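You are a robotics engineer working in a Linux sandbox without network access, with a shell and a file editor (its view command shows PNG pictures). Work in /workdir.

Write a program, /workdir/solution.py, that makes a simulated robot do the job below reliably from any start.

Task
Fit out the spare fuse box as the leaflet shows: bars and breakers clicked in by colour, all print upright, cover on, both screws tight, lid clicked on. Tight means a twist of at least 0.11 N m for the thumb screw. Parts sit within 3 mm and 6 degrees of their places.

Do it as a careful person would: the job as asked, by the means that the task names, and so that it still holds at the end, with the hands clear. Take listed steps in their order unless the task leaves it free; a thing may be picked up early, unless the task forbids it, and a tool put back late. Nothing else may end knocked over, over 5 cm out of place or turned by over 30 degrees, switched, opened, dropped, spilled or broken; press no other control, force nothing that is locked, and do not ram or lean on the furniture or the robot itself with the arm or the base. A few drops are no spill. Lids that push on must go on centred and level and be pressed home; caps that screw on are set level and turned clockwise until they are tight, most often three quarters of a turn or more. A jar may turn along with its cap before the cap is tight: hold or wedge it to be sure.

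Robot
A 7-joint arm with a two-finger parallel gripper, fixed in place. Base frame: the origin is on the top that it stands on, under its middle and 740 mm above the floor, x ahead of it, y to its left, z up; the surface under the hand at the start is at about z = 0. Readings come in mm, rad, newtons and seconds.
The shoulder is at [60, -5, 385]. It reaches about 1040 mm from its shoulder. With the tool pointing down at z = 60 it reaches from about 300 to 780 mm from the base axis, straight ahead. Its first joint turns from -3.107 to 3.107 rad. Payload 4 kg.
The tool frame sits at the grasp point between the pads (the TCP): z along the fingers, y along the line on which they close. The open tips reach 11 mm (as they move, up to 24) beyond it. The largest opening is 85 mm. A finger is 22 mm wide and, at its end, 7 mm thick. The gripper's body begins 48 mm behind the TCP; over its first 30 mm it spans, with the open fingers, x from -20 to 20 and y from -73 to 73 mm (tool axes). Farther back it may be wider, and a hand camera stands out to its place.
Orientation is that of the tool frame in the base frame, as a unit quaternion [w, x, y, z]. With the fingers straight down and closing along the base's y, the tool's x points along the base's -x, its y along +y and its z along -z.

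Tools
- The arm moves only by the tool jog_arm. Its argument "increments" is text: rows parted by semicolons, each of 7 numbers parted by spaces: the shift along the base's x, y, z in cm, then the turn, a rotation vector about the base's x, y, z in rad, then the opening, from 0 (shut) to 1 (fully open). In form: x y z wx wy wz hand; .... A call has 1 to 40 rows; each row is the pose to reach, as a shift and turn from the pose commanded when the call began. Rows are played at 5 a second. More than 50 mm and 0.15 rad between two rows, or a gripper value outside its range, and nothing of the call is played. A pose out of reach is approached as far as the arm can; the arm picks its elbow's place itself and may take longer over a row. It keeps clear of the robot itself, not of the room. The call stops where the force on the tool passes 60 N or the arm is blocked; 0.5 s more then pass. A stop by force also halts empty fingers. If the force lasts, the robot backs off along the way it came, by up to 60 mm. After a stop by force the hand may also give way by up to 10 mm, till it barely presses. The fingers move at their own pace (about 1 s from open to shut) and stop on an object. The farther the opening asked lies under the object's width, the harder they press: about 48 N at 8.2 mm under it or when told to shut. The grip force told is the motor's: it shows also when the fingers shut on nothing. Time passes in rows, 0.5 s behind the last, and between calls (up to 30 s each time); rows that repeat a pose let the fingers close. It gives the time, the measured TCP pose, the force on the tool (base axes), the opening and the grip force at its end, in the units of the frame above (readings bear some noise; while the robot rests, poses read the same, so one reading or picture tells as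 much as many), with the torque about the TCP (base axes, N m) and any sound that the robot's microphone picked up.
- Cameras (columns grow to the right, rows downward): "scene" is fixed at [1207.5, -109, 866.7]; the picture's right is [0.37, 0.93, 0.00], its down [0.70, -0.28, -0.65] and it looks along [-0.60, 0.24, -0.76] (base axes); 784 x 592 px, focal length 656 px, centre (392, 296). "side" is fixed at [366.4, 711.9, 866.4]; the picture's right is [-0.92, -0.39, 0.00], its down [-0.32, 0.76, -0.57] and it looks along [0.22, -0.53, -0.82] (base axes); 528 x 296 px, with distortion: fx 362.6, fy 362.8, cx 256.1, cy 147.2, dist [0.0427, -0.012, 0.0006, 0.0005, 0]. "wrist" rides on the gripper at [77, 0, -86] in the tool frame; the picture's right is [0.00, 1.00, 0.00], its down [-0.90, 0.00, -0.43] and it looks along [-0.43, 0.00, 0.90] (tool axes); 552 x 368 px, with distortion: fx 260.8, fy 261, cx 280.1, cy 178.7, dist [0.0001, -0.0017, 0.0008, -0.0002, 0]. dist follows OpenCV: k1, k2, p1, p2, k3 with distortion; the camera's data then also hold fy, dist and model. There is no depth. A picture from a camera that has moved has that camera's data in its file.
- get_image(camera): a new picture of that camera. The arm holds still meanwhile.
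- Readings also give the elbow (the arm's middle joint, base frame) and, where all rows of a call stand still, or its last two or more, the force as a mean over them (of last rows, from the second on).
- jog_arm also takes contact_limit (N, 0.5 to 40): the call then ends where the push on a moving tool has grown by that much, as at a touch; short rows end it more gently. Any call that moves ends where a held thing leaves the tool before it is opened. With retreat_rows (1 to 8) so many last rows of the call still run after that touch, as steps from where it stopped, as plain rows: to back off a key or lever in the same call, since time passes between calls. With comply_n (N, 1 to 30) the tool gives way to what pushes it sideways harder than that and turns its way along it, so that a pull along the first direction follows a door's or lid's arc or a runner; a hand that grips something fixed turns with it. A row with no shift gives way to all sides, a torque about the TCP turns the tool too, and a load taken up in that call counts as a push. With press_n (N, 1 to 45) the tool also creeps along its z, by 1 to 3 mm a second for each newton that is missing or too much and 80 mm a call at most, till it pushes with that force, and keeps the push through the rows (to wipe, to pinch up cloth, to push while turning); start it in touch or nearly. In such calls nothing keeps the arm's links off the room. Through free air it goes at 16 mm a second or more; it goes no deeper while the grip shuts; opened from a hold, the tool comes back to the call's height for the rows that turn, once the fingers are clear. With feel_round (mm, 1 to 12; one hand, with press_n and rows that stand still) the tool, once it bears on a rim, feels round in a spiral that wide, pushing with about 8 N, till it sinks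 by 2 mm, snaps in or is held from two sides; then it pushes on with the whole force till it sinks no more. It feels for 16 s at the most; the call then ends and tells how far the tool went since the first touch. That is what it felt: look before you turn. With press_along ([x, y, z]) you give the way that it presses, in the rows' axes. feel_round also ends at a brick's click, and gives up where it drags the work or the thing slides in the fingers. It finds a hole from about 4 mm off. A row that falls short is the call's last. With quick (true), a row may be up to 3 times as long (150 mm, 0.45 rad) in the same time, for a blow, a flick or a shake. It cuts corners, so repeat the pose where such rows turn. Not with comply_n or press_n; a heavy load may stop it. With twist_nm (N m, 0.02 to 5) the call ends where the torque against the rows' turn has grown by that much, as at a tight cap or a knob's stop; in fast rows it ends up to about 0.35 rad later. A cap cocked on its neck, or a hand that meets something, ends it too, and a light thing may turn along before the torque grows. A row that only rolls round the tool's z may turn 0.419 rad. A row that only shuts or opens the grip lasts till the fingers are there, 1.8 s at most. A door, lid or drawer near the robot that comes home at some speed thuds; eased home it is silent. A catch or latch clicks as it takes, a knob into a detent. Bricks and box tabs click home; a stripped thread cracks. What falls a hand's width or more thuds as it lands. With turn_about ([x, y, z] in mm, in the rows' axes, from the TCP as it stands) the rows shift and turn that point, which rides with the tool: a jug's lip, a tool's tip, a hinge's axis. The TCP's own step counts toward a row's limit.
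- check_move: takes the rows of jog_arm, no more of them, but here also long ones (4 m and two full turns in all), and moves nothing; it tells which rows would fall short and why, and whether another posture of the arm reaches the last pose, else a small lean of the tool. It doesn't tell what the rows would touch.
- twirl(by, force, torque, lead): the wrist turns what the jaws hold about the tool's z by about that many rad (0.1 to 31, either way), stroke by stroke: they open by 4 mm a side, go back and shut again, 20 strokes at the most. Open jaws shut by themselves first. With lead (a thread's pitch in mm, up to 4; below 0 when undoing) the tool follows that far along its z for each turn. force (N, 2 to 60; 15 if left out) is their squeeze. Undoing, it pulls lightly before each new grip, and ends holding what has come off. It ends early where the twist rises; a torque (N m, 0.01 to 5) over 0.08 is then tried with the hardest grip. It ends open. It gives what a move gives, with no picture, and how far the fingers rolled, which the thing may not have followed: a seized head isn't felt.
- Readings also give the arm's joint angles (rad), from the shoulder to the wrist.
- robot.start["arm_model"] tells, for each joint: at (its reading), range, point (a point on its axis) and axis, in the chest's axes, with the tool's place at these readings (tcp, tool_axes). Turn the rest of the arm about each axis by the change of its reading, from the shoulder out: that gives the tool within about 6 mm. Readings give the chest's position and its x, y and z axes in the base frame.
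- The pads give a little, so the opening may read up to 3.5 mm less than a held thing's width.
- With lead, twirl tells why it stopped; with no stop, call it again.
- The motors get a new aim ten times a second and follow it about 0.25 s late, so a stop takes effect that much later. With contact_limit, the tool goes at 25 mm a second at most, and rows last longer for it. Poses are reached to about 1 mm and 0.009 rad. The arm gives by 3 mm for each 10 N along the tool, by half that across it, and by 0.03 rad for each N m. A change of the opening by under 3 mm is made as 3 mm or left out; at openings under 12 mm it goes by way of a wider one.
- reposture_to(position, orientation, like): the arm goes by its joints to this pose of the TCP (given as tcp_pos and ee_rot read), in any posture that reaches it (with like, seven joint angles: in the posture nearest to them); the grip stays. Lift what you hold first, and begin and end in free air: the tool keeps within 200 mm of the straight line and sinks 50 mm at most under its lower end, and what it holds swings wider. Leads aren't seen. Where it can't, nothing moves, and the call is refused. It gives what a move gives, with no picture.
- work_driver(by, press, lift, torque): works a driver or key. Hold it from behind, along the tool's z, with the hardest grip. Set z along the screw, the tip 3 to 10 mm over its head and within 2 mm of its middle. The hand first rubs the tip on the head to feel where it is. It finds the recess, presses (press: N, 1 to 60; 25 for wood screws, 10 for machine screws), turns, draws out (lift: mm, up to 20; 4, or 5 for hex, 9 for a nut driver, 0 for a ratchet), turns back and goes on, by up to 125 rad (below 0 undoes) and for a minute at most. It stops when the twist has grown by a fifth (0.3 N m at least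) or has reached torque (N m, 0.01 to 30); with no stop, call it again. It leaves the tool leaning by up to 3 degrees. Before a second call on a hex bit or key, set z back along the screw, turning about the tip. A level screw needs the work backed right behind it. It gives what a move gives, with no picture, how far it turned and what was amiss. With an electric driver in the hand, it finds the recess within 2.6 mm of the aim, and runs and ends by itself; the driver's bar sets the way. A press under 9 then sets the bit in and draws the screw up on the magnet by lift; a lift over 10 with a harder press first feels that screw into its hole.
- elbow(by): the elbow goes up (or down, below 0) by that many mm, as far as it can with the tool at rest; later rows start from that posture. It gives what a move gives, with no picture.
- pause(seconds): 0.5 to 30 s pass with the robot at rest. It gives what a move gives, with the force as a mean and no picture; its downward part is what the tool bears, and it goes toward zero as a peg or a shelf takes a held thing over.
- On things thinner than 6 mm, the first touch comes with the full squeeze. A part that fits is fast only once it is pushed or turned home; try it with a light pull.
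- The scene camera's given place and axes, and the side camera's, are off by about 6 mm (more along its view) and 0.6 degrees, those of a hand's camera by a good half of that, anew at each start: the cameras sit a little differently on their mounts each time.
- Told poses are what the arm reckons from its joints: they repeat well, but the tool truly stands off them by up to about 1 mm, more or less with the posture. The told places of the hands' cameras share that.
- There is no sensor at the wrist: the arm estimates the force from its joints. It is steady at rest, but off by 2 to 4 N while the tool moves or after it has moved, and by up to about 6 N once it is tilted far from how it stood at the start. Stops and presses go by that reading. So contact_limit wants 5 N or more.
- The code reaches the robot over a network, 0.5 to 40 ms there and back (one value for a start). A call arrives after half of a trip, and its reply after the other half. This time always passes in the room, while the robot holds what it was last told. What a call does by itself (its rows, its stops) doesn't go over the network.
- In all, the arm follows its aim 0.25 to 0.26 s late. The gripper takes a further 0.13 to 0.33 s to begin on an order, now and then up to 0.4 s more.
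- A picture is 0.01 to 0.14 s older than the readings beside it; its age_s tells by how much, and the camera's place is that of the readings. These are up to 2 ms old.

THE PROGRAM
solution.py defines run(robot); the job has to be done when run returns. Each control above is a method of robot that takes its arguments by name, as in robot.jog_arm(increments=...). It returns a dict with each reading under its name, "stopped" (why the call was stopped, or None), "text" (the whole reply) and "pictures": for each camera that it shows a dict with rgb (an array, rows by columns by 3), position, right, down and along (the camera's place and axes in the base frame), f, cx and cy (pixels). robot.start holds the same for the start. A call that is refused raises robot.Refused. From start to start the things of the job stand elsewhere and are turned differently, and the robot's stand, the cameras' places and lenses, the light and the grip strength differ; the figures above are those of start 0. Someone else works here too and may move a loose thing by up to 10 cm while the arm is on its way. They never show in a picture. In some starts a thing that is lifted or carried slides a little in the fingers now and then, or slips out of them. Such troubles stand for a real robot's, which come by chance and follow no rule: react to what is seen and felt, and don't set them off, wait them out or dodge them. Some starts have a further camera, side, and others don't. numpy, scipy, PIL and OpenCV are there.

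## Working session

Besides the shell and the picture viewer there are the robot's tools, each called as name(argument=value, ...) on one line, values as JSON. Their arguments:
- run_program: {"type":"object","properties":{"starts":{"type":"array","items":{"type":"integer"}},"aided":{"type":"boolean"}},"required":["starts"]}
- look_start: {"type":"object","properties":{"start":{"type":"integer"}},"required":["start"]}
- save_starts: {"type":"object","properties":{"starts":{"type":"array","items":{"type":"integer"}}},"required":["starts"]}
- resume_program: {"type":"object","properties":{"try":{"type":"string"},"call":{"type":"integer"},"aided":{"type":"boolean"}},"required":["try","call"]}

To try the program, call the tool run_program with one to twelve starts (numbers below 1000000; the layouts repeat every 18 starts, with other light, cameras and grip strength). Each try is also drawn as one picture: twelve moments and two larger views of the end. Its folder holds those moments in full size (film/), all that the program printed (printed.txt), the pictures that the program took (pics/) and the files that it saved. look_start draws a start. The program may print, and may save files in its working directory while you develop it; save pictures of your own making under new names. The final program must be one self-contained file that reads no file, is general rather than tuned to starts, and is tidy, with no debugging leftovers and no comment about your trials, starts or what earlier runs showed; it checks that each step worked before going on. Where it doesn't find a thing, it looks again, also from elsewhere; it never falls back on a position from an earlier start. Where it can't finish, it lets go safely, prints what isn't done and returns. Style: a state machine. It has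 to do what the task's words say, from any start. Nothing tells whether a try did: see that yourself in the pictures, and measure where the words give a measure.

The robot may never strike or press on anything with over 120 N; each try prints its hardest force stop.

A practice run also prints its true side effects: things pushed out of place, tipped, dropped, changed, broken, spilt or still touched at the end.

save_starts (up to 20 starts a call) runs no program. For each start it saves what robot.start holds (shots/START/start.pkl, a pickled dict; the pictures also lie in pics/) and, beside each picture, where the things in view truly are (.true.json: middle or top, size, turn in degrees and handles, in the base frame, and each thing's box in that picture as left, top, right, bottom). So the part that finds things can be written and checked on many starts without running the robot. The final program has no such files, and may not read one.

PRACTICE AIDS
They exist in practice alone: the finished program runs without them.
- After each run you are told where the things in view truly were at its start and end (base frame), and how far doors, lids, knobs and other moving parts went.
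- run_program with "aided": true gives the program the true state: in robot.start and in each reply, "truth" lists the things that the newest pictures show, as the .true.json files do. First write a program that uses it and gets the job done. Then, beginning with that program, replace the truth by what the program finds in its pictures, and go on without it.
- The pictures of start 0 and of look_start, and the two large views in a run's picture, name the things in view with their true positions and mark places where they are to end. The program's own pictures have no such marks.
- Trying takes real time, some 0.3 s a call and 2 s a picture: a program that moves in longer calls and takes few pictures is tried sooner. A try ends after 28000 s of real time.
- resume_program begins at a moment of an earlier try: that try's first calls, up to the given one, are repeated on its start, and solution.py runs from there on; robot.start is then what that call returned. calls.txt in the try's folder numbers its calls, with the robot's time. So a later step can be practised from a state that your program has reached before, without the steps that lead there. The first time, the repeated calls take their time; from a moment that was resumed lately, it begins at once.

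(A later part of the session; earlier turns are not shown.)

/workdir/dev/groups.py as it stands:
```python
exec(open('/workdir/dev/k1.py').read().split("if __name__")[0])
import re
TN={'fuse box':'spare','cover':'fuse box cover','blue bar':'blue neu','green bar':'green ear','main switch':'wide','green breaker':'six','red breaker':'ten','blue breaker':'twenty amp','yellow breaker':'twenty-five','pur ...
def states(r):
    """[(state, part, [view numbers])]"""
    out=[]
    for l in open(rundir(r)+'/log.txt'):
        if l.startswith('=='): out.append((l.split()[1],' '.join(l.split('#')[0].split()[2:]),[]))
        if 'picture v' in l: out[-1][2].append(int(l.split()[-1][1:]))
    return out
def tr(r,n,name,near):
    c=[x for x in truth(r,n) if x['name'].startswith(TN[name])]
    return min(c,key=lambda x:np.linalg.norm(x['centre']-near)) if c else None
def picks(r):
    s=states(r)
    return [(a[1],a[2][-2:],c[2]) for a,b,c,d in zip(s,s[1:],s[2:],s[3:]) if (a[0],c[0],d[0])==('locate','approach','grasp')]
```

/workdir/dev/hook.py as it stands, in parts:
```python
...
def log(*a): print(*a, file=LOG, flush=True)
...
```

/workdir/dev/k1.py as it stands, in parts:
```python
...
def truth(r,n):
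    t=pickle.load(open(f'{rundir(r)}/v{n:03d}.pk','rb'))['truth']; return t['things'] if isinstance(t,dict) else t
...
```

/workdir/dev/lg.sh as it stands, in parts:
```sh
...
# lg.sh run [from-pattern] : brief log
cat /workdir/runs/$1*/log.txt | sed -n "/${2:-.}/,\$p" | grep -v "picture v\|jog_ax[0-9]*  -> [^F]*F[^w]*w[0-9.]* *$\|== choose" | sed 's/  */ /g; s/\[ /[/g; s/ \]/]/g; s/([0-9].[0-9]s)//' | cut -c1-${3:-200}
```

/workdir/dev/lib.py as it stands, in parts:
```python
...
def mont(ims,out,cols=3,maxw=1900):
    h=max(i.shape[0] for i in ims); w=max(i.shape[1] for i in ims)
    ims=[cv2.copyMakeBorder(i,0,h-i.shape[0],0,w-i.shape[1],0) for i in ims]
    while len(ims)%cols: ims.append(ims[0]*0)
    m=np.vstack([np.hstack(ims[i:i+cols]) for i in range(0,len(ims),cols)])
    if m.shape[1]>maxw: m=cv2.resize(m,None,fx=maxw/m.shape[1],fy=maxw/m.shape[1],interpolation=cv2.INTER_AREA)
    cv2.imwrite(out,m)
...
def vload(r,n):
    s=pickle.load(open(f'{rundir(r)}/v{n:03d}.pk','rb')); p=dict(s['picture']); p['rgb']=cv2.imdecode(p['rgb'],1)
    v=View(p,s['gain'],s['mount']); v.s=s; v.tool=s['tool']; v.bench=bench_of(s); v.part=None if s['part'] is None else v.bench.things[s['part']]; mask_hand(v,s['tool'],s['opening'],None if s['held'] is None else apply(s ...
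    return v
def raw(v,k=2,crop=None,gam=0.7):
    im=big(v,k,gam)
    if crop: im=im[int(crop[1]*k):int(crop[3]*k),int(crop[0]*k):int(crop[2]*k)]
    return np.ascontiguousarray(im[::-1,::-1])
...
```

View /workdir/runs/029_start42/film.png

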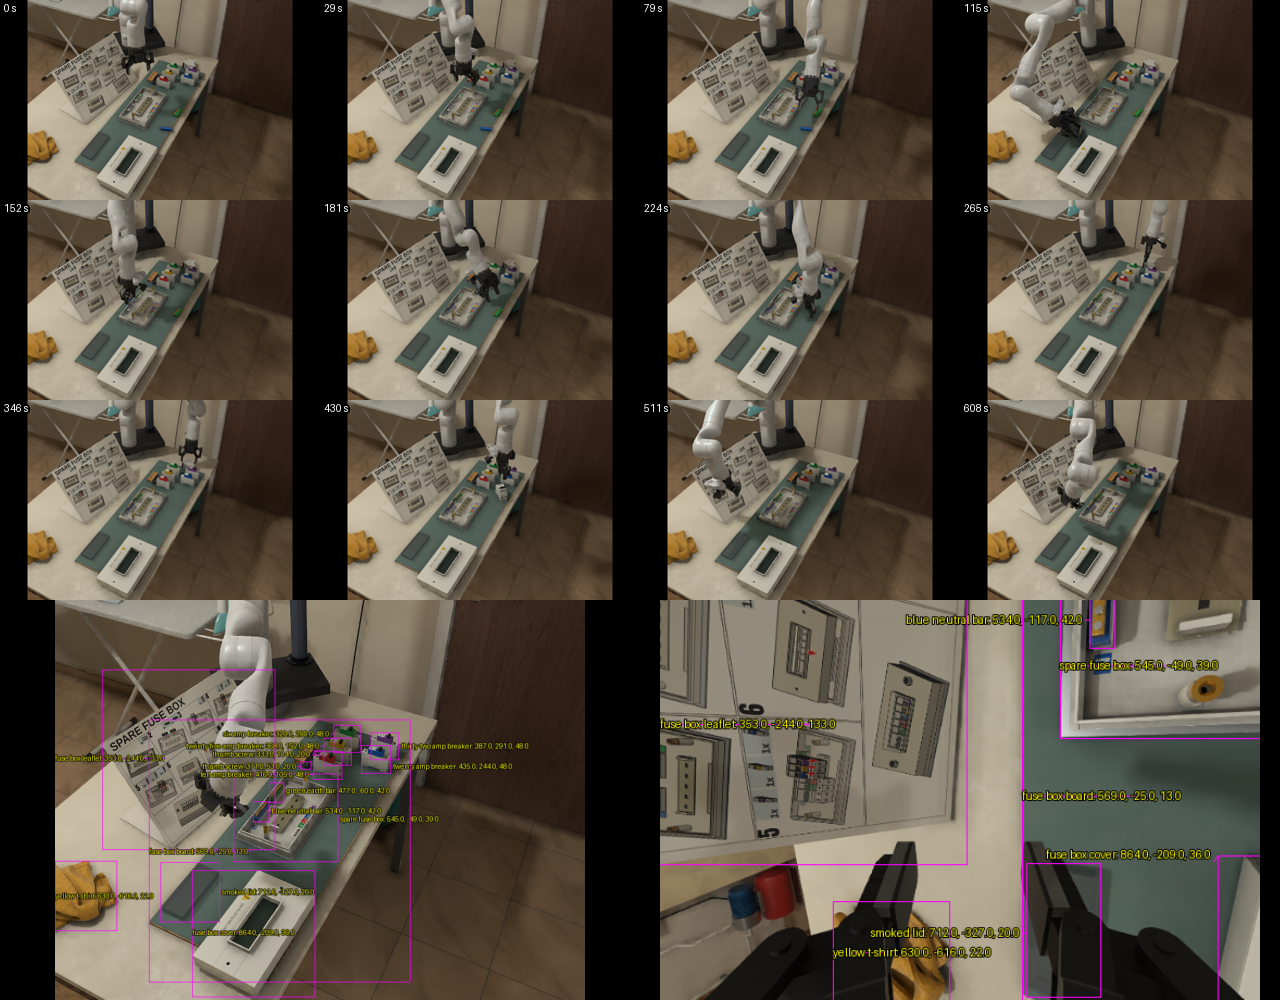

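```bash
cd /workdir; sed -n '258,294p;340,395p' runs/029_start42/log.txt | grep -v refit | sed 's/  */ /g; s/\[ /[/g; s/ \]/]/g; s/([0-9].[0-9]s)//' | cut -c1-260; echo ......; sed -n '395,516p' runs/029_start42/log.txt | grep -v refit | sed 's/  */ /g; s/\[ /[/g; s/ \]/]/g; s/([0-9].[0-9]s)//' | cut -c1-260
```

```text
== choose green bar #121 t=247 real=544
== locate main switch #121 t=247 real=544
 #122 t=248 elbowx1 by=39.178000220653985 -> [480.5 -57.6 145.2] F[0. 0.1 -0.8] w65.7 
 #123 t=251 jog_ax11 -> [294.7 310.2 148.7] F[0.3 -1.5 -0.9] w65.7 
 #124 picture v042
 #125 t=253 jog_ax5 -> [339.3 351.6 131.7] F[1.7 1.2 -1.6] w65.7 
 #126 picture v043
 find main switch True [311.1 344.4 23.9] rpy [-73.7 -80.6 137.1] moved [0.62 -0.42 0.33] 0.2deg 
 glance False 
== reach main switch #126 t=253 real=556
 plan final=False w=45.0 tool [14.7 0. 62.6] rpy [0. 82.5 180.] lean 14>8 goal [474.2 213.5 27.8] rpy [-0.6 -90. 135.6] 
 #127 t=262 jog_ax5 -> [271.8 304.1 130.5] F[-1.2 -0.6 -0.2] w54.9 
== approach main switch #127 t=262 real=568
 #128 picture v044
 track main switch True moved [0.19 0.21 0.21] 0.1deg TRUE [34. 0.3 101.5] err [0.4 0.3 0.2] tilt 87/87 
 #129 t=266 jog_ax5 conta=7.0 -> [277.9 295.4 75.2] F[-1. -1. -0.7] w54.9 
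 #130 picture v045
 track main switch True moved [-0.29 -0.25 -0.39] 0.3deg TRUE [29.5 -0.2 45.3] err [0.1 0.1 0.5] tilt 87/87 
 #131 t=268 jog_ax4 conta=7.0 -> [280.6 289.1 41.8] F[0. 0.2 -2.] w54.9 
 #132 picture v046
 track main switch True moved [-0.09 -0.09 0.36] 0.2deg TRUE [28.1 -0.2 11.] err [-0.1 0.1 0.3] tilt 87/87 
== grasp main switch #132 t=268 real=578
 #133 t=270 jog_ax1 -> [280.5 289.5 42.1] F[-0.4 -0.5 -0.2] w44.9 
 #134 t=272 jog_ax8 -> [281.2 289.8 101.5] F[-1.1 -0.2 -1.8] w34.8 stopped in row 7: the held thing left the tool; the commande 
!! TROUBLE main switch it has left the fingers 
== recover main switch #134 t=272 real=583
 #135 t=273 jog_ax1 -> [281.2 289.8 101.3] F[-1.1 0. -2.] w54.9 
 #136 t=274 jog_ax6 -> [272.2 303.7 191.] F[-0.5 -0.6 -2.8] w54.9 
== survey main switch #136 t=274 real=586
 #146 picture v051
 #147 t=313 jog_ax6 -> [327.3 357.4 132.8] F[1. -1.1 -2.] w54.9 
 #148 picture v052
 find main switch True [310.8 338.6 24.3] rpy [-72. -80. 135.8] moved [0.01 -0.49 0.45] 0.3deg 
 glance False 
== reach main switch #148 t=313 real=654
 plan final=False w=61.0 tool [6.8 6. 36.5] rpy [90. 0. -90.] lean 10>0 goal [474.2 213.5 27.8] rpy [-0.6 -90. 135.6] 
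 #149 t=321 jog_ax14 -> [283.7 316.4 121.7] F[-1.7 -0.4 -2.4] w71.6 
== approach main switch #149 t=321 real=661
 #150 picture v053
 track main switch True moved [0.06 0.27 0.04] 0.2deg TRUE [-2.2 0.4 96.9] err [0.1 -0.4 -0.4] tilt 87/87 
 #151 t=324 jog_ax5 conta=7.0 -> [286.9 313.7 67.1] F[-1.7 0. -2.3] w71.6 
 #152 picture v054
 track main switch True moved [-0.03 0.04 -0.24] 0.1deg TRUE [3.4 2.2 42.4] err [0. -0.4 -0.3] tilt 87/87 
 #153 t=326 jog_ax4 conta=7.0 -> [287.6 311.9 55.9] F[-2.2 0.9 -0.8] w72.0 stopped in row 2: the force on the tool changed by as much a 
 #154 picture v055
 #155 t=328 jog_ax6 -> [283.1 320.1 144.9] F[-0.7 -0.5 -3.2] w71.6 
!! TROUBLE main switch the hand met something 
== locate main switch #155 t=328 real=673
 #156 t=328 jog_ax2 -> [270.2 316.5 147.7] F[-1.3 -0.5 -1.7] w71.6 
 #157 picture v056
 #158 t=330 elbowx1 by=16.312078668370418 -> [270.3 316.4 147.3] F[-0.5 -0.3 -1.8] w71.6 
 #159 t=332 jog_ax7 -> [325.7 302.6 144.9] F[0.8 -0.5 -3.2] w71.6 
 #160 picture v057
 find main switch True [310.1 339.3 24.1] rpy [-71.4 -80.1 136.] moved [-0.72 0.32 0.04] 0.7deg 
 glance False 
== reach main switch #160 t=332 real=686
 plan final=False w=61.0 tool [6.8 6. 36.5] rpy [-90. 0. 90.] lean 10>0 goal [474.2 160.4 27.8] rpy [89.4 -90. 135.6] 
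 #161 t=341 jog_ax22 -> [282.5 317.2 121.5] F[-0.3 -1.4 -0.7] w71.6 
== approach main switch #161 t=341 real=696
 #162 picture v058
 track main switch True moved [0.2 -0.07 0.55] 0.2deg TRUE [0.5 0.6 96.8] err [-0.4 -0.5 -0.5] tilt 87/87 
 #163 t=344 jog_ax5 conta=7.0 -> [286.6 312.9 67.4] F[-0.3 0.5 -2.4] w71.6 
 #164 picture v059
 track main switch True moved [-0.03 -0.05 -0.16] 0.1deg TRUE [-2.9 -0.9 42.5] err [-0.4 -0.6 -0.4] tilt 87/87 
 #165 t=346 jog_ax4 conta=7.0 -> [287.4 311.5 56.4] F[-1. -0.4 0.3] w72.0 stopped in row 2: the force on the tool changed by as much a 
 #166 picture v060
 #167 t=348 jog_ax6 -> [283.4 319.2 146.2] F[-1. 0.5 -0.6] w71.6 
!! TROUBLE main switch the hand met something 
== locate main switch #167 t=348 real=709
 #168 t=350 elbowx1 by=24.17168619032134 -> [283.2 319.3 146.1] F[-0.8 -0.7 -0.2] w71.6 
 #169 t=351 jog_ax3 -> [295.7 307.3 149.4] F[-0.1 -0.2 -2.2] w71.6 
 #170 picture v061
 #171 t=354 jog_ax14 -> [295.7 303.9 149.9] F[-1.4 -1. -1.1] w71.6 
......
 #171 t=354 jog_ax14 -> [295.7 303.9 149.9] F[-1.4 -1. -1.1] w71.6 
 #172 picture v062
 find main switch True [309.5 339.1 23.4] rpy [-68.8 -79.9 134.1] moved [-0.7 -0.02 -1.06] 0.8deg 
 glance False 
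== reach main switch #172 t=354 real=721
 plan final=False w=45.0 tool [14.7 0. 62.6] rpy [0. 82.5 180.] lean 15>8 goal [486.4 186.3 27.8] rpy [-23.1 -90. 135.6] 
 #173 t=360 jog_ax4 -> [271.8 298.7 131.2] F[1.9 0.2 -1.5] w54.9 
== approach main switch #173 t=360 real=727
 #174 picture v063
 track main switch True moved [0.02 0.11 0.22] 0.2deg TRUE [35.9 -1.2 101.4] err [-0.3 0.9 0.3] tilt 87/87 
 #175 t=364 jog_ax5 conta=7.0 -> [277.3 289. 75.4] F[-1.2 1.1 -0.4] w54.9 
 #176 picture v064
 track main switch True moved [-0.09 -0.04 0.18] 0.4deg TRUE [31.1 -0.9 44.8] err [-0.3 0.9 0.4] tilt 87/87 
 #177 t=366 jog_ax4 conta=7.0 -> [281.2 284.2 41.6] F[-1.6 -0.4 -2.] w54.9 
 #178 picture v065
 track main switch True moved [-0.22 -0.24 1.2] 0.1deg TRUE [27.2 -0.9 10.8] err [-0.9 1. -0.7] tilt 87/87 
== grasp main switch #178 t=366 real=736
 #179 t=368 jog_ax1 -> [281.2 284.4 41.9] F[-1.8 -0.1 -2.2] w44.9 
 #180 t=370 jog_ax8 -> [281.6 284.3 101.3] F[1. -1.1 -3.8] w44.9 
 #181 picture v066
 in_hand TRUE [26.5 0.2 10.8] err [-0.4 -0.1 0.4] tilt 86/87 0.53 n168 intool moved [-0.26 -0.06 1.09] 0.4deg inbox [441.2 -108.7 73.5] rpy [-70.9 -80. 1.5] 
== set_down main switch #181 t=370 real=743
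 #182 t=373 jog_ax12 -> [509.7 129.3 112.1] F[0.4 -0.8 -4.] w44.9 
 #183 picture v067
 in_hand TRUE [27.2 -0.1 10.7] err [-0.6 -0.5 0.4] tilt 90/90 0.55 n168 intool moved [0.25 -0.89 1.05] 0.4deg inbox [209.4 -125.7 87.8] rpy [-115.9 -89.4 93.6] 
 glance False 
 #184 t=377 jog_ax6 conta=7.0 -> [510.5 128.4 50.9] F[-1. 0.9 -3.7] w44.9 
 #185 t=379 jog_ax21 conta=5 -> [510.7 128.6 42.7] F[-0.5 -0.2 -4.2] w44.9 stopped in row 8: the force on the tool changed by as much a 
 #186 t=380 jog_ax1 -> [510.8 128.7 42.8] F[-0.5 -0.2 -2.2] w55.2 
 #187 t=382 jog_ax6 -> [509. 134.3 133.1] F[-1.4 -0.5 -2.4] w55.2 
== locate main switch #187 t=382 real=760
 #188 t=384 jog_ax7 -> [503.4 150.2 151.2] F[-1.2 -0.3 -1.8] w55.2 
 #189 picture v068
 #190 t=386 jog_ax6 -> [519.2 210.3 133.8] F[0.8 -0.3 -1.9] w55.2 
 #191 picture v069
 find main switch True [486. 186.2 27.8] rpy [111.2 -90. 1.5] moved [-0.46 -0.02 0.09] 0.1deg 
 glance False 
== reach main switch #191 t=386 real=770
 plan final=False w=45.0 tool [10.2 0. 71.3] rpy [180. 60. 0.] lean 30>60 goal [518.4 169.3 10.] rpy [-0. 0. 90.] 
 #192 t=392 jog_ax11 -> [521.9 98. 124.8] F[-0.4 1.1 -3.8] w55.2 
== approach main switch #192 t=392 real=776
 #193 picture v070
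 track main switch True moved [0.08 0.18 0.17] 0.1deg TRUE [1.7 1.2 112.8] err [0. -0.6 0.] tilt 90/90 
 #194 t=396 jog_ax5 conta=7.0 -> [516.5 112.9 72.4] F[-2.8 -0.8 -0.7] w55.2 
 #195 picture v071
 track main switch True moved [0.05 0.14 0.15] 0.0deg TRUE [14.4 1. 59.4] err [0.2 -0.5 -0.1] tilt 90/90 
 #196 t=398 jog_ax4 conta=7.0 -> [513.4 120.6 38.2] F[-1.3 0.4 -1.9] w55.2 
 #197 picture v072
 track main switch True moved [0.01 0.07 0.16] 0.0deg TRUE [24.1 0.4 25.7] err [0.3 -0.5 -0.2] tilt 90/90 
== grasp main switch #197 t=398 real=784
 #198 t=400 jog_ax1 -> [513.7 120.4 38.5] F[-1.6 -0.2 -0.5] w44.9 
 #199 t=402 jog_ax8 -> [513.9 120.2 98.2] F[-0.4 -1.3 -1.8] w44.9 
 #200 picture v073
 in_hand TRUE [24.5 0.1 26.1] err [0.3 -0.5 -0.] tilt 90/90 0.55 n120 intool moved [0.42 -0.52 0.48] 0.2deg inbox [208.8 -126.2 78.3] rpy [174.8 -89.8 162.6] 
== set_down main switch #200 t=402 real=791
 #201 t=404 elbowx1 by=28.30015977888661 -> [514.1 120.3 98.2] F[-1.8 -1.9 -2.2] w44.9 
 #202 t=407 jog_ax14 -> [518.6 179.9 151.8] F[0.9 -1.1 -3.9] w44.9 
 #203 picture v074
 in_hand TRUE [23.9 0.2 26.3] err [-0.3 -0.3 1.1] tilt 0/1 SLID 0.37 n118 intool moved [-1.09 -0.05 2.12] 0.5deg inbox [172. -135.8 70.2] rpy [-0.4 0.5 -45.1] 
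 glance False 
 #204 t=411 jog_ax6 conta=7.0 -> [518. 180.7 89.3] F[1.7 0.3 -3.1] w44.9 
 #205 t=413 jog_ax20 conta=5 -> [518.6 180.5 81.5] F[1.2 -1.6 -1.4] w44.9 stopped in row 9: the force on the tool changed by as much a 
 #206 t=414 jog_ax1 -> [518.6 180.5 81.4] F[1.1 -1.6 -1.1] w55.2 
 #207 t=416 jog_ax6 -> [518.1 225.3 159.9] F[1.4 -0.1 -0.5] w55.2 
== locate main switch #207 t=416 real=811
 #208 t=417 elbowx1 by=22.02586755136923 -> [518.1 225.3 159.7] F[1. 0. -0.2] w55.2 
 #209 t=419 jog_ax8 -> [513.5 200.4 166.8] F[-0.4 0.1 -2.5] w55.2 
 #210 picture v075
 #211 t=421 jog_ax7 -> [514. 143.1 168.6] F[-0.4 0.8 -2.6] w55.2 
 #212 picture v076
 find main switch True [518.2 170.6 9.8] rpy [0. 0. 90.] moved [-0.27 1.27 -0.16] 0.0deg 
 glance False 
== reach main switch #212 t=421 real=820
 plan final=True w=45.0 tool [-0. 0. 72.7] rpy [180. 0. 180.] lean 0>0 goal [576.4 -82. 18.5] rpy [0. 0. 135.] 
 #213 t=430 jog_ax24 -> [517.9 170.3 171.5] F[-0.7 0.5 -0.8] w55.2 
== approach main switch #213 t=430 real=826
 #214 picture v077
 track main switch True moved [0.02 -0.27 -0.38] 0.0deg TRUE [-0.2 0.1 123.5] err [0.7 -0.2 1.] tilt 0/0 
 #215 t=433 jog_ax5 conta=7.0 -> [518.2 170.1 117.4] F[-1.1 -1. 0.3] w55.2 
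 #216 picture v078
 track main switch True moved [0.11 -0.09 -0.2] 0.0deg TRUE [-1.3 0. 69.4] err [0.8 -0.3 1.2] tilt 0/0 
 #217 t=435 jog_ax4 conta=7.0 -> [518.4 170. 81.8] F[-1.8 0.5 -2.5] w55.2 
 #218 picture v079
 track main switch True moved [0.07 -0. 0.03] 0.0deg TRUE [-0.9 0.3 33.8] err [0.8 -0.4 1.2] tilt 0/0 
== grasp main switch #218 t=435 real=834
 #219 t=437 jog_ax1 -> [518.6 170.1 82.2] F[-1.5 0.3 -2.4] w44.9 
 #220 t=439 jog_ax8 -> [518.4 170.2 141.8] F[-1.7 0.3 -4.3] w44.9 
 #221 picture v080
 in_hand TRUE [-0.7 0.3 34.8] err [0.6 -0.3 0.6] tilt 0/0 0.54 n176 intool moved [-0.08 0.15 0.43] 0.1deg inbox [174.7 -137.4 58.9] rpy [0.2 -0. -44.8] 
== bring main switch #221 t=439 real=841
 #222 t=441 elbowx1 by=30.305880421761685 -> [518.5 170.4 141.9] F[-1.1 -1.3 -3.6] w44.9 
 #223 t=442 jog_ax8 -> [559.6 -15. 164.1] F[-1.8 -1.2 -2.2] w35.2 stopped in row 6: the held thing left the tool; the commande 
!! TROUBLE main switch it has left the fingers 
== recover main switch #223 t=442 real=845
 #224 t=444 jog_ax1 -> [559.8 -15.3 164.1] F[-0.4 0. -1.9] w55.2 ['heard: thud, thud']
 #225 t=445 jog_ax6 -> [559.8 -15.7 254.6] F[0.4 0.2 -0.6] w55.2 
== survey main switch #225 t=445 real=847
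 #226 t=449 jog_ax15 -> [367.1 148.6 266.5] F[-0.6 0. -2.6] w55.2 
```

```bash
cd /workdir; export OMP_NUM_THREADS=1 OPENBLAS_NUM_THREADS=1; cat > dev/d1.py <<'EOF'
exec(open('/workdir/dev/groups.py').read())
# where things went after slipping
for d in sorted(glob.glob('/workdir/runs/0[12]*/log.txt')):
    r=d.split('/')[-2]; L=open(d).read().split('\n')
    for i,l in enumerate(L):
        if 'left the fingers' in l and 'TROUBLE' in l:
            name=l.split('TROUBLE ')[1].split(' it has')[0]
            st=[x for x in L[:i] if x.startswith('==')][-1].split()[1]
            calls=[x for x in L[:i] if '->' in x and x.strip().startswith('#')][-2:]
            pos=[x.split('->')[1].split('F')[0].strip() for x in calls]
            pics=[int(x.split()[-1][1:]) for x in L[i:] if 'picture v' in x][:6]
            found=None
            for k in pics:
                try: c=[x for x in truth(r,k) if x['name'].startswith(TN[name])]
                except Exception as e: c=[]
                if c: found=[(np.round(x['centre']),x['tilt']) for x in c]; break
            print(r,name,st,pos,calls[-1].split()[2],calls[-1].split('stopped')[-1][:12],found,[x.split('[')[-1] for x in L[i-1:i+4] if 'heard' in x])
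EOF
python3 dev/d1.py 2>&1 | cut -c1-260
```

```text
026_start0 blue breaker grasp ['[432.5 387.3  85.2]', '[433.3 387.6 128. ]'] jog_ax8  in row 5: t [(array([435., 386.,  48.]), 0)] []
026_start10 blue breaker bring ['[468.5 281.6 142.4]', '[477.6 256.1 199.7]'] jog_ax13  in row 4: t [(array([470., 280.,  48.]), 0)] ["'heard: thud']"]
027_start16 blue bar bring ['[728.7  44.   95.7]', '[706.7  33.9 119.7]'] jog_ax25  in row 5: t [(array([724.,  43.,  22.]), 0)] []
027_start7 blue bar grasp ['[678.2 118.3  35.6]', '[678.8 118.7  96.4]'] jog_ax8  in row 8: t [(array([678., 114.,  22.]), 0)] []
027_start7 yellow breaker bring ['[365.  227.  142.8]', '[448.7 127.9 199.5]'] jog_ax12  in row 7: t [(array([405., 180.,  48.]), 0)] ["'heard: thud']"]
027_start7 lid bring ['[ 698.8 -247.3   91.6]', '[ 672.1 -199.1  124.7]'] jog_ax10  in row 4: t [(array([ 708., -250.,   20.]), 0)] []
028_start18 blue bar grasp ['[707.4  92.   34.7]', '[707.7  92.1  94.8]'] jog_ax8  in row 7: t [(array([712.,  95.,  16.]), 90)] []
028_start18 red breaker grasp ['[413.  248.6  82.9]', '[413.9 248.6 126.1]'] jog_ax8  in row 5: t [(array([415., 247.,  48.]), 0)] []
029_start42 main switch grasp ['[280.5 289.5  42.1]', '[281.2 289.8 101.5]'] jog_ax8  in row 7: t [(array([294., 305.,  26.]), 87)] []
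029_start42 main switch bring ['[518.5 170.4 141.9]', '[559.6 -15.  164.1]'] jog_ax8  in row 6: t [(array([1198.,   81., -702.]), 0)] ["'heard: thud, thud']"]
029_start50 blue bar set_down ['[653.8  87.  104.9]', '[654.6  87.2  61.3]'] jog_ax6  in row 4: t [(array([659.,  99.,  22.]), 0)] []
```

```bash
cd /workdir; export OMP_NUM_THREADS=1 OPENBLAS_NUM_THREADS=1; cat dev/v.py; grep -h "plan final\|TROUBLE" runs/029_start43/log.txt | sed 's/  */ /g' | cut -c1-150 | head -14; grep -c "w=61\|w=50" runs/02[89]*/log.txt; grep -B14 "hand met" runs/029_start43/log.txt | grep "picture\|conta\|track" | sed 's/  */ /g' | cut -c1-170; cat src/40_hand.py | sed -n 1,75p
```

```text
exec(open('/workdir/dev/lib.py').read())
# v.py run mode k cols n n n ; mode r = raw, d = drawn part+box ; crop via env C
import os
r,mode,k,cols=sys.argv[1],sys.argv[2],float(sys.argv[3]),int(sys.argv[4]); crop=eval(os.environ.get('C','None')); ims=[]
for n in map(int,sys.argv[5:]):
    v=vload(r,n); b=v.bench
    im=raw(v,k,crop) if mode=='r' else draw(v,[(t.shape,t.pose) for t in b.things if t.pose is not None and (mode=='a' or t in (v.part,b.box))],k,crop,b.others())
    cv2.putText(im,str(n),(5,18),0,0.6,(0,255,255),2); ims.append(im)
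mont(ims,'/workdir/v/o.png',cols)
 plan final=False w=56.0 tool [ 0. 17. 23.6] rpy [180. -45. -90.] lean 135>45 goal [678.7 116.7 10. ] rpy [ -0. -0. 180.] (1.7s)
 plan final=True w=56.0 tool [ 0. 4. 24.7] rpy [180. -0. -90.] lean 0>0 goal [534.8 -45.9 31.1] rpy [ -0.1 -0. -45. ] (0.2s)
 plan final=False w=56.0 tool [ 0. 19.3 4.3] rpy [ 0. 67.5 -90. ] lean 148>23 goal [519.7 228.7 16.1] rpy [ 90. -0. 180.] (2.2s)
 plan final=False w=56.0 tool [ 0. 18.6 21.1] rpy [180. -60. -90.] lean 150>60 goal [502. 258.2 10. ] rpy [ -0. -0. -135.] (0.3s)
 plan final=True w=56.0 tool [ 0. 4. 24.7] rpy [180. -0. -90.] lean 0>0 goal [478.1 10.5 31. ] rpy [ 0. 0. -45.] (0.2s)
 plan final=False w=61.0 tool [ 6.8 6. 36.5] rpy [ 90. 0. -90.] lean 9>0 goal [475.5 284.7 27.8] rpy [140.3 -90. -5.3] (4.0s)
!! TROUBLE main switch the hand met something 
 plan final=False w=61.0 tool [ 6.8 6. 36.5] rpy [ 90. 0. -90.] lean 9>0 goal [475.5 284.7 27.8] rpy [140.3 -90. -5.3] (0.9s)
!! TROUBLE main switch the hand met something 
 plan final=False w=61.0 tool [ 6.8 6. 36.5] rpy [ 90. 0. -90.] lean 9>0 goal [487.7 257.5 27.8] rpy [117.8 -90. -5.3] (0.8s)
 plan final=False w=45.0 tool [10.2 0. 71.3] rpy [180. 60. 0.] lean 30>60 goal [484.4 275.9 10. ] rpy [ -0. 0. -45.] (0.4s)
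 plan final=True w=45.0 tool [-0. 0. 72.7] rpy [180. 0. 0.] lean 0>0 goal [577.1 -10.8 18.5] rpy [ 0. 0. 134.9] (0.2s)
 plan final=True w=45.0 tool [ 4. 0. 72.7] rpy [180. 0. 180.] lean 0>0 goal [558. 8.6 18.5] rpy [ 0. 0. 135.] (2.8s)
 plan final=True w=45.0 tool [ 4. 0. 72.7] rpy [180. 0. 180.] lean 0>0 goal [545.9 21. 18.5] rpy [ 0. 0. 135.] (2.9s)
runs/028_start18/log.txt:1
runs/028_start19/log.txt:1
runs/028_start21/log.txt:1
runs/028_start22/log.txt:0
runs/028_start24/log.txt:0
runs/028_start26/log.txt:0
runs/028_start29/log.txt:1
runs/028_start35/log.txt:0
runs/029_start40/log.txt:0
runs/029_start41/log.txt:0
runs/029_start42/log.txt:4
runs/029_start43/log.txt:3
runs/029_start45/log.txt:0
runs/029_start46/log.txt:0
runs/029_start48/log.txt:1
runs/029_start50/log.txt:0
 #155 picture v051
 track main switch True moved [ 0.14 0.07 -0.32] 0.3deg TRUE [-1.1 0.2 96.8] err [ 1. -0.2 0.2] tilt 85/85 (0.3s)
 #156 t=336 jog_ax5 conta=7.0 -> [328.1 429. 66.1] F[-1.5 -0.8 1. ] w71.6 
 #157 picture v052
 track main switch True moved [ 0.03 0.06 -0.26] 0.2deg TRUE [ 2.6 1.1 41. ] err [ 1. -0.3 0.4] tilt 85/85 (0.4s)
 #158 t=338 jog_ax4 conta=7.0 -> [329.2 428.8 55.7] F[-1.6 0.5 0.9] w71.6 stopped in row 2: the force on the tool changed by as much a 
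 #159 picture v053
 #167 picture v056
 track main switch True moved [-0.02 0.06 -0.11] 0.1deg TRUE [-0.8 1.8 96. ] err [ 1.6 -0.8 0.3] tilt 85/85 (0.4s)
 #168 t=355 jog_ax5 conta=7.0 -> [327.9 429.8 66.7] F[-1.5 -1.2 -0.2] w71.6 
 #169 picture v057
 track main switch True moved [-0.07 -0.06 -0.25] 0.2deg TRUE [ 1.8 2.2 41.6] err [ 1.6 -0.7 0.5] tilt 85/85 (0.4s)
 #170 t=357 jog_ax4 conta=7.0 -> [328.8 428.3 55.9] F[-1.5 -0.1 3.9] w71.9 stopped in row 2: the force on the tool changed by as much a 
 #171 picture v058


# ----------------------------------------------------------------------------
# The hand's bulk, and clearances between sets of boxes
# ----------------------------------------------------------------------------

FULL_OPEN = 85.0
PAD_HALF = 11.0
PAD_LENGTH = 37.5
Boxes = namedtuple('Boxes', 'centre axes half')


def boxes_of(hulls, frame=np.eye(4)):
    hulls = np.asarray(hulls, float).reshape(-1, 2, 3)
    return Boxes(apply(frame, hulls.mean(1)), np.tile(frame[:3, :3], (len(hulls), 1, 1)),
                 np.abs(hulls[:, 1] - hulls[:, 0]) / 2)


def joined(sets):
    return Boxes(*(np.concatenate(field) for field in zip(*sets)))


def moved(boxes, frame):
    return Boxes(apply(frame, boxes.centre), frame[:3, :3] @ boxes.axes, boxes.half)


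def clearance(boxes, frames, obstacles, limit=30.0):
    """For each pose of a set of boxes, the least gap to the obstacles (below 0: overlap), up to a limit."""
    frames = np.asarray(frames).reshape(-1, 4, 4)
    result = np.full(len(frames), limit, float)
    size = np.linalg.norm(boxes.half, axis=1)
    for first in range(0, len(frames), 200):
        rot, pos = frames[first:first + 200, :3, :3], frames[first:first + 200, :3, 3]
        centre = (rot @ boxes.centre.T).transpose(0, 2, 1) + pos[:, None]
        offset = ((centre.reshape(-1, 3) @ obstacles.axes.transpose(1, 0, 2).reshape(3, -1)).reshape(*centre.shape[:2], -1, 3)
                  - np.einsum('ki,kij->kj', obstacles.centre, obstacles.axes))
        rough = (np.maximum(np.abs(offset) - obstacles.half, 0) ** 2).sum(-1)
        n, i, k = np.nonzero(rough < ((size + limit) ** 2)[:, None])
        t, a, b = offset[n, i, k], obstacles.half[k], boxes.half[i]
        mix = obstacles.axes[k].transpose(0, 2, 1) @ rot[n] @ boxes.axes[i]
        wide = np.abs(mix)
        apart = np.maximum((np.abs(t) - a - (wide * b[:, None]).sum(2)).max(1),
                           (np.abs((mix * t[..., None]).sum(1)) - b - (wide * a[..., None]).sum(1)).max(1))
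        close = apart < limit
        n, t, a, b, mix, wide, apart = (v[close] for v in (n, t, a, b, mix, wide, apart))
        for p, q in itertools.product(range(3), repeat=2):
            length = np.sqrt(np.maximum(1 - mix[:, p, q] ** 2, 0))
            between = (np.abs(t[:, p - 1] * mix[:, p - 2, q] - t[:, p - 2] * mix[:, p - 1, q])
                       - a[:, p - 2] * wide[:, p - 1, q] - a[:, p - 1] * wide[:, p - 2, q]
                       - b[:, q - 2] * wide[:, p, q - 1] - b[:, q - 1] * wide[:, p, q - 2])
            apart = np.where(length > 0.05, np.maximum(apart, between / np.maximum(length, 0.05)), apart)
        np.minimum.at(result, first + n, apart)
    return result


def tip_reach(opening):
    """How far the fingertips reach beyond the TCP; they swing forward as they close."""
    return np.sqrt(57.5 ** 2 - (opening / 2 - 5.7) ** 2) - 33.3


def pad_boxes(opening):
    tip = tip_reach(opening)
    return boxes_of([[(-PAD_HALF, s * opening / 2, tip - PAD_LENGTH), (PAD_HALF, s * (opening / 2 + 7.5), tip)]
                     for s in (-1, 1)])


def link_boxes(opening):
    """The linkage between the palm and the pads."""
    tip, side = tip_reach(opening), opening / 2
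    inner, outer = np.array([side + 7.5, tip - 44.5]), np.array([side + 25.5, tip - 51.0])
    crank = np.array([30.6, -83.5])
    distance = np.linalg.norm(outer - crank)
    angle = (np.arctan2(*(outer - crank)[::-1])
             - np.arccos((distance ** 2 + 31.7 ** 2 - 47.6 ** 2) / (2 * distance * 31.7)))
    knuckle = crank + 31.7 * np.array([np.cos(angle), np.sin(angle)])
```

```bash
cd /workdir; export OMP_NUM_THREADS=1 OPENBLAS_NUM_THREADS=1; grep -h "w=61\|w=50" runs/028*/log.txt runs/029_start48/log.txt | sed 's/  */ /g' | cut -c1-130; cat > /tmp/t.py <<'EOF'
exec(open('/workdir/dev/lib.py').read())
ims=[]
for r,n in (('029_start42',55),('029_start42',60),('029_start43',53),('029_start42',42)):
    v=vload(r,n); p=v.part
    ims.append(raw(v,2.6,(120,100,440,368) if n!=42 else (120,50,440,318),0.55))
mont(ims,'/workdir/v/o.png',2)
EOF
python3 /tmp/t.py
```

```text
 plan final=False w=61.0 tool [ 6.8 6. 36.5] rpy [ 90. 0. -90.] lean 0>0 goal [474.2 349.7 27.8] rpy [-24.7 -90. 159.7] (3.5s)
 plan final=False w=61.0 tool [ 6.8 6. 36.5] rpy [ 90. 0. -90.] lean 10>0 goal [516.8 317.5 27.8] rpy [165.1 -90. -29.3] (3.4s)
 plan final=False w=61.0 tool [ 6.8 6. 36.5] rpy [ 90. 0. -90.] lean 0>0 goal [509.8 180.3 27.8] rpy [153.5 -90. -18.5] (3.6s)
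 plan final=False w=50.0 tool [13.9 36.2 25. ] rpy [ 90. 0. -97.5] lean 7>8 goal [481.3 253.8 27.8] rpy [149.9 -90. -36.9] (3.2s)
 plan final=False w=61.0 tool [ 9.8 6. 36.5] rpy [ 90. 0. -90.] lean 0>0 goal [474.2 284.4 27.8] rpy [179.4 -90. -44.5] (4.0s)
```

View /workdir/v/o.png

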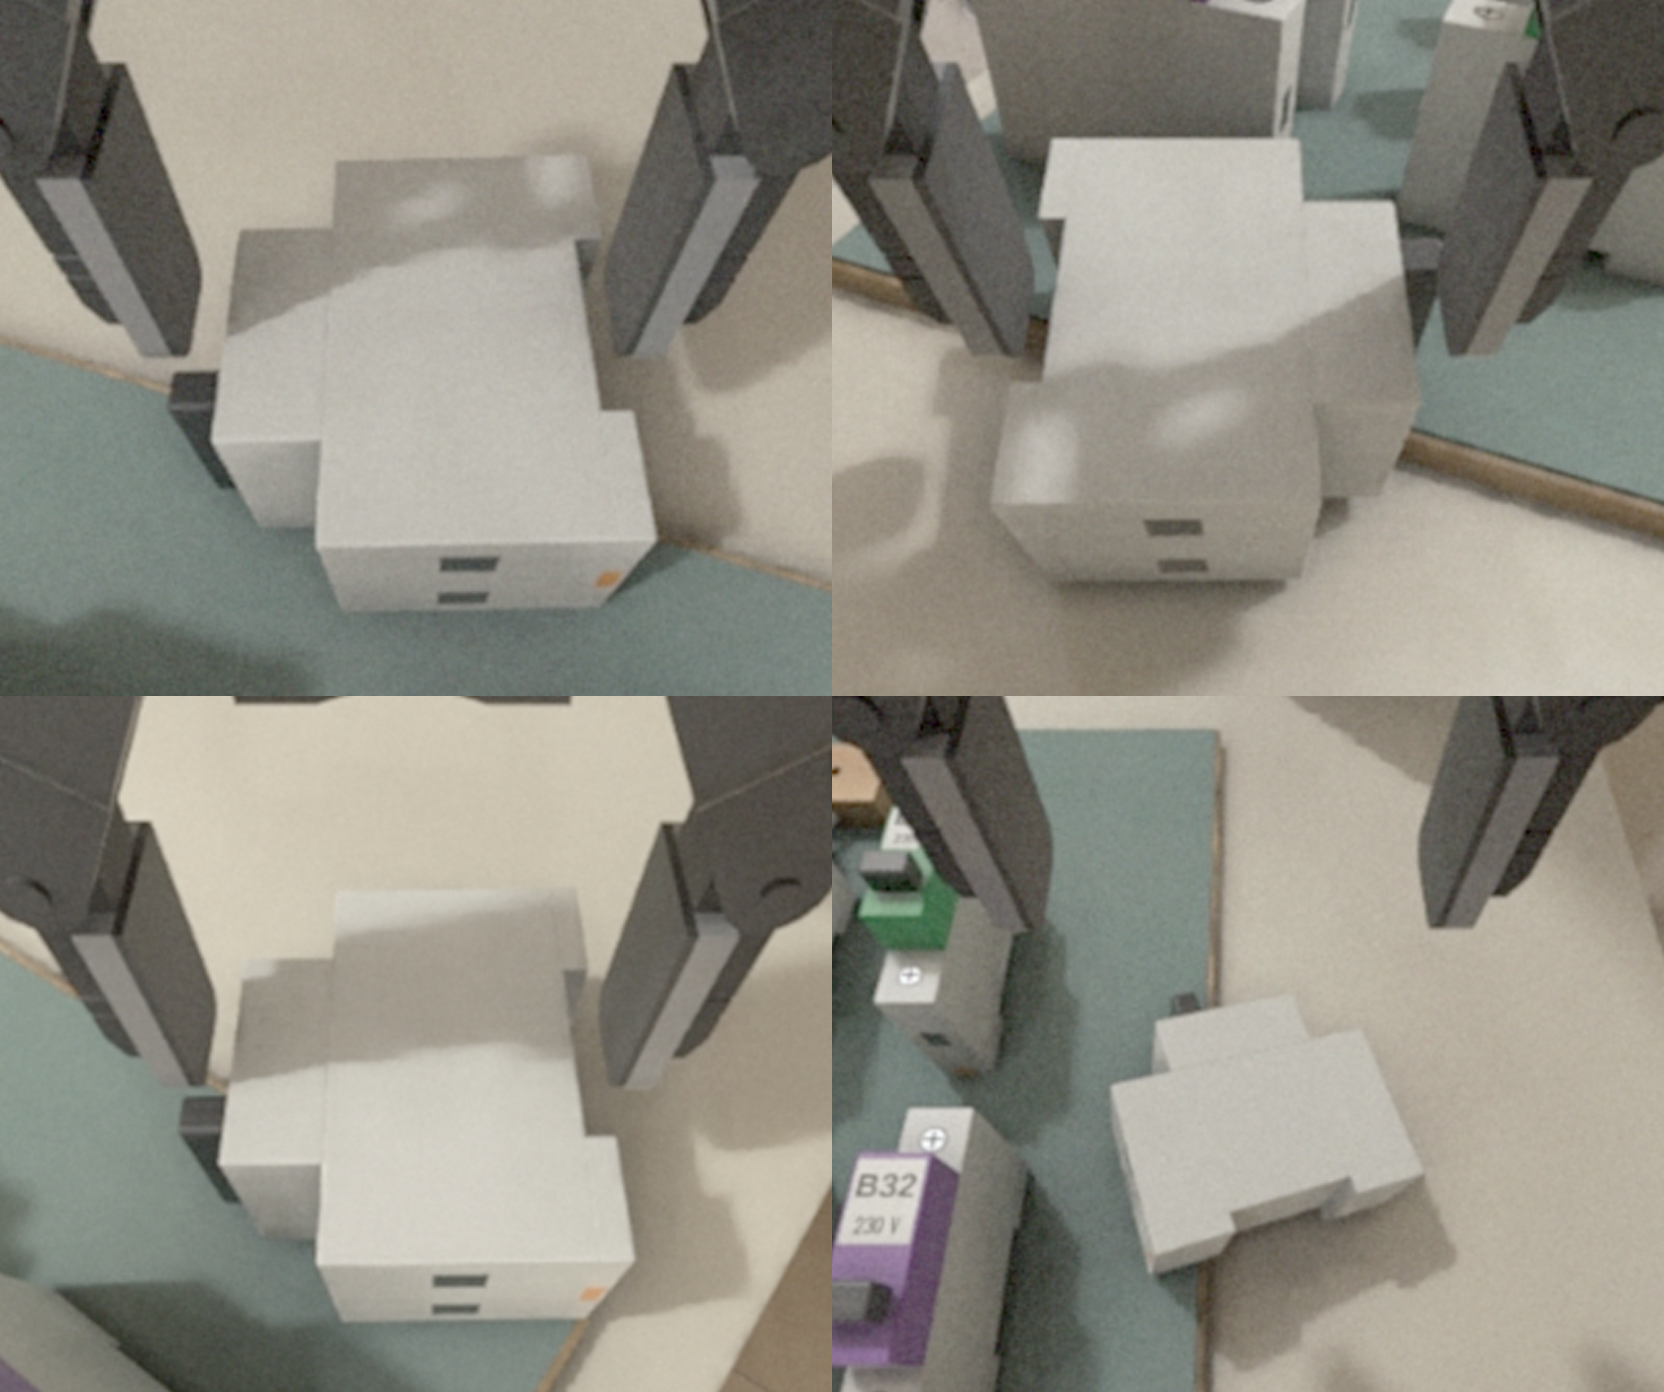

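```bash
cd /workdir; f=runs/029_start40/log.txt; a=$(grep -n "== bring green bar" $f | head -1 | cut -d: -f1); b=$(grep -n "== note green bar" $f | cut -d: -f1); sed -n "${a},${b}p" $f | grep -v "refit\|picture" | sed 's/  */ /g; s/\[ /[/g; s/ \]/]/g; s/([0-9].[0-9]s)//' | cut -c1-230 | head -90
```

```text
== bring green bar #123 t=234 real=523
 #124 t=236 elbowx1 by=57.45273753485003 -> [628.8 -247.1 95.8] F[-0.8 -1.6 -1.1] w55.9 
 #125 t=244 jog_ax35 -> [621.2 -35.3 118.6] F[-0.5 -3.7 0.5] w55.9 
 #126 t=247 jog_ax10 -> [609.9 3.2 100.8] F[1.8 -3. 1.7] w55.9 
 in_hand TRUE [-5. 0. 14.8] err [0. 0.4 -2.4] tilt 1/0 0.42 n208 intool moved [-0.98 0.46 -0.53] 0.5deg inbox [39.7 55.3 66.5] rpy [0.3 -0.4 0.3] 
 track fuse box True moved [0.94 1. 0.] 0.1deg TRUE [50.3 40.3 61.8] err [-1.8 0.2 -0.5] tilt 0/0 
 #128 t=250 jog_ax4 conta=7.0 -> [611.7 3.3 69.5] F[0.2 -1.4 -0.1] w55.9 
 in_hand TRUE [-5.1 -0.3 15.5] err [0. 0.6 -3.] tilt 1/0 0.44 n208 intool moved [-1.04 0.35 -0.51] 0.3deg inbox [40.8 55.2 35.2] rpy [-0.2 0.2 -0.1] 
 track fuse box True moved [-0.1 0.23 0.] 0.0deg TRUE [51.8 40.9 31.1] err [-1.9 0.4 -0.5] tilt 0/0 
== seat green bar #129 t=250 real=550
 #130 t=252 jog_ax2 -> [610.4 3.6 68.] F[1.3 -2.7 -0.2] w55.9 
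 #131 t=253 jog_ax10 conta=7.0 -> [610.5 3.7 61.4] F[-1.8 -2.5 0.5] w55.9 stopped in row 6: the force on the tool changed by as much a 
 #132 t=268 jog_ax5 press=8 feel_=4 -> [606.2 -7.7 57.9] F[-0.1 -0.4 8.8] w55.9 ['the tool went since the first touch: [-4.1, -10.6, -0.1]']
 in_hand TRUE [-4.5 0.4 14.9] err [-0.6 0.2 -2.6] tilt 1/1 0.45 n208 intool moved [-1.09 0.61 -0.6] 0.4deg inbox [43.9 43.5 23.8] rpy [0.9 -0.4 -1.8] 
 #134 t=270 jog_ax8 -> [604.4 -9.8 114.3] F[-0.6 -1.9 0.4] w55.9 
!! TROUBLE green bar it does not go into its place 
== bring green bar #134 t=270 real=601
 #135 t=272 elbowx1 by=23.928546160848555 -> [604.3 -9.9 114.4] F[0.1 -1.9 1.6] w55.9 
 #136 t=273 jog_ax2 -> [611.2 4.2 99.7] F[0.5 -3.3 0.2] w55.9 
 in_hand TRUE [-4.8 0.2 15.7] err [-0.2 0.2 -3.1] tilt 1/0 0.45 n208 intool moved [-1.06 0.35 -0.42] 0.5deg inbox [40.2 55.5 65.3] rpy [0.2 -0.2 0.4] 
 track fuse box False moved [0. 0. 0.] 0.0deg TRUE [59.7 39.2 61.1] err [-9.8 1.7 -0.6] tilt 0/0 
!! TROUBLE green bar the box is not where it was 
== find_box green bar #137 t=273 real=606
 #138 t=276 jog_ax8 -> [611.5 4.4 159.6] F[0.1 -2.9 1.4] w55.9 
 #139 t=277 jog_ax4 -> [553.4 -7.1 265.8] F[1.1 -3.2 -0.1] w55.9 
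 #141 t=279 jog_ax6 -> [526.7 -105.6 243.5] F[0. -2.4 1.] w55.9 
 find fuse box True [544.2 -15.3 10.] rpy [0. 0. -42.2] moved [-3.69 -5.98 0.] 2.9deg 
== bring green bar #142 t=279 real=619
 #143 t=283 jog_ax6 -> [607.4 -6. 100.6] F[0.1 -2.3 0.7] w55.9 
 in_hand TRUE [-4.9 0.6 14.5] err [-0.4 -0.2 -2.2] tilt 1/1 0.44 n208 intool moved [-1.32 0.34 -0.62] 0.5deg inbox [40. 54.4 66.4] rpy [-0.3 0.5 -0.] 
 track fuse box True moved [-0.66 -0.51 0.] 0.0deg TRUE [51.3 38.8 62.8] err [-2. 1.1 -0.5] tilt 0/0 
 #145 t=286 jog_ax4 conta=7.0 -> [606.8 -5.7 69.] F[0.8 -1.3 -0.5] w55.9 
 in_hand TRUE [-5.1 0. 14.9] err [-0.2 0.4 -2.7] tilt 1/0 0.45 n208 intool moved [-1.25 0.4 -0.65] 0.4deg inbox [39.6 55. 34.8] rpy [-0.3 0.2 -0.1] 
 track fuse box True moved [-0.45 0.13 0.] 0.0deg TRUE [51.6 38.8 30.9] err [-1.8 1.6 -0.5] tilt 0/0 
== seat green bar #146 t=286 real=633
 #147 t=288 jog_ax2 -> [606.6 -5.9 68.4] F[0.4 -1.5 -0.2] w55.9 
 #148 t=290 jog_ax10 conta=7.0 -> [606.1 -6.8 59.9] F[-0.1 -2.6 1.5] w55.9 stopped in row 7: the force on the tool changed by as much a 
 #149 t=306 jog_ax5 press=8 feel_=4 -> [597.8 -12. 57.7] F[2.1 0.3 12.] w55.9 ['the tool went since the first touch: [-8.3, -5.0, -0.1]']
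 in_hand TRUE [-5.6 -0.1 14.8] err [0.1 0.5 -2.7] tilt 1/1 0.45 n208 intool moved [-1.46 0.31 -0.89] 0.4deg inbox [38.2 45.3 23.9] rpy [1.2 -0.3 -2.5] 
 #151 t=310 jog_ax8 -> [592.8 -13.2 109.7] F[1.1 -3.6 -0.1] w55.9 
!! TROUBLE green bar it does not go into its place 
== bring green bar #151 t=310 real=693
 #152 t=310 jog_ax2 -> [605.6 -4.9 99.1] F[-0.1 -2.4 0.3] w55.9 
 in_hand TRUE [-4.6 -0.6 15.1] err [-0.8 1.3 -2.6] tilt 0/0 0.48 n208 intool moved [-1.37 0.63 -0.46] 0.6deg inbox [38.4 55.2 64.7] rpy [0.1 0.1 -0.] 
 track fuse box True moved [-7.31 -2.92 0.] 1.7deg TRUE [58. 42. 60.8] err [-1.6 0.4 -0.5] tilt 0/0 
 #154 t=313 jog_ax4 conta=7.0 -> [600.1 -11.7 69.7] F[0.9 -3.4 -0.3] w55.9 
 in_hand TRUE [-4.8 0.5 14.7] err [-2.1 1.1 -0.5] tilt 0/1 SLID 0.53 n210 intool moved [-2.74 1.39 1.26] 0.8deg inbox [40.3 56.1 33.6] rpy [-0.6 -1. 0.2] 
 track fuse box True moved [-0.58 0.29 0.] 0.2deg TRUE [50.7 41.5 31.] err [-1.4 1.1 -0.5] tilt 0/0 
== seat green bar #155 t=313 real=703
 #156 t=315 jog_ax2 -> [598.2 -12.5 70.] F[1.3 -1.5 0.2] w55.9 
 #157 t=318 jog_ax10 conta=7.0 -> [598.6 -12.5 58.2] F[-0.7 -2.9 1.1] w55.9 stopped in row 10: the force on the tool changed by as much 
 in_hand TRUE [-4.9 -0.1 15.2] err [-1.8 1.5 -0.8] tilt 0/0 0.52 n210 intool moved [0.14 -0.18 0.24] 0.1deg inbox [40.3 54.9 21.9] rpy [-0.2 -0.2 -0.5] 
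== press green bar #158 t=318 real=713
 #159 t=319 jog_ax3 -> [598.6 -12.5 58.5] F[-0.8 -3.7 0.4] w55.9 
 #160 t=320 jog_ax3 -> [598.8 -12.2 57.8] F[-1.8 -2.3 4.9] w55.9 
 #161 t=321 jog_ax3 -> [598.9 -12.1 57.7] F[-2.3 -2.6 9.8] w55.9 
 #162 t=322 jog_ax3 -> [598.8 -12.2 57.6] F[-2.7 -3. 14.7] w55.9 
 #163 t=323 jog_ax3 -> [598.8 -12.2 57.5] F[-3.2 -3.4 19.7] w55.9 
 #164 t=325 jog_ax3 -> [598.6 -12.2 57.3] F[-1.6 -4. 22.4] w55.9 
 #165 t=326 jog_ax3 -> [598.2 -12.2 56.5] F[-3.7 -1.9 29.2] w55.9 ['heard: snap']
 #166 t=327 jog_ax5 -> [598.4 -12.1 56.5] F[-0.2 -1.6 3.1] w55.9 
 #167 t=328 jog_ax1 -> [598.6 -12.3 56.6] F[0. -1.6 1.3] w66.9 
 #168 t=330 jog_ax6 -> [598.3 -12.7 147.4] F[-0.7 -1.5 0.5] w66.9 
== note green bar #168 t=330 real=746 cpu=87 mem=388
```

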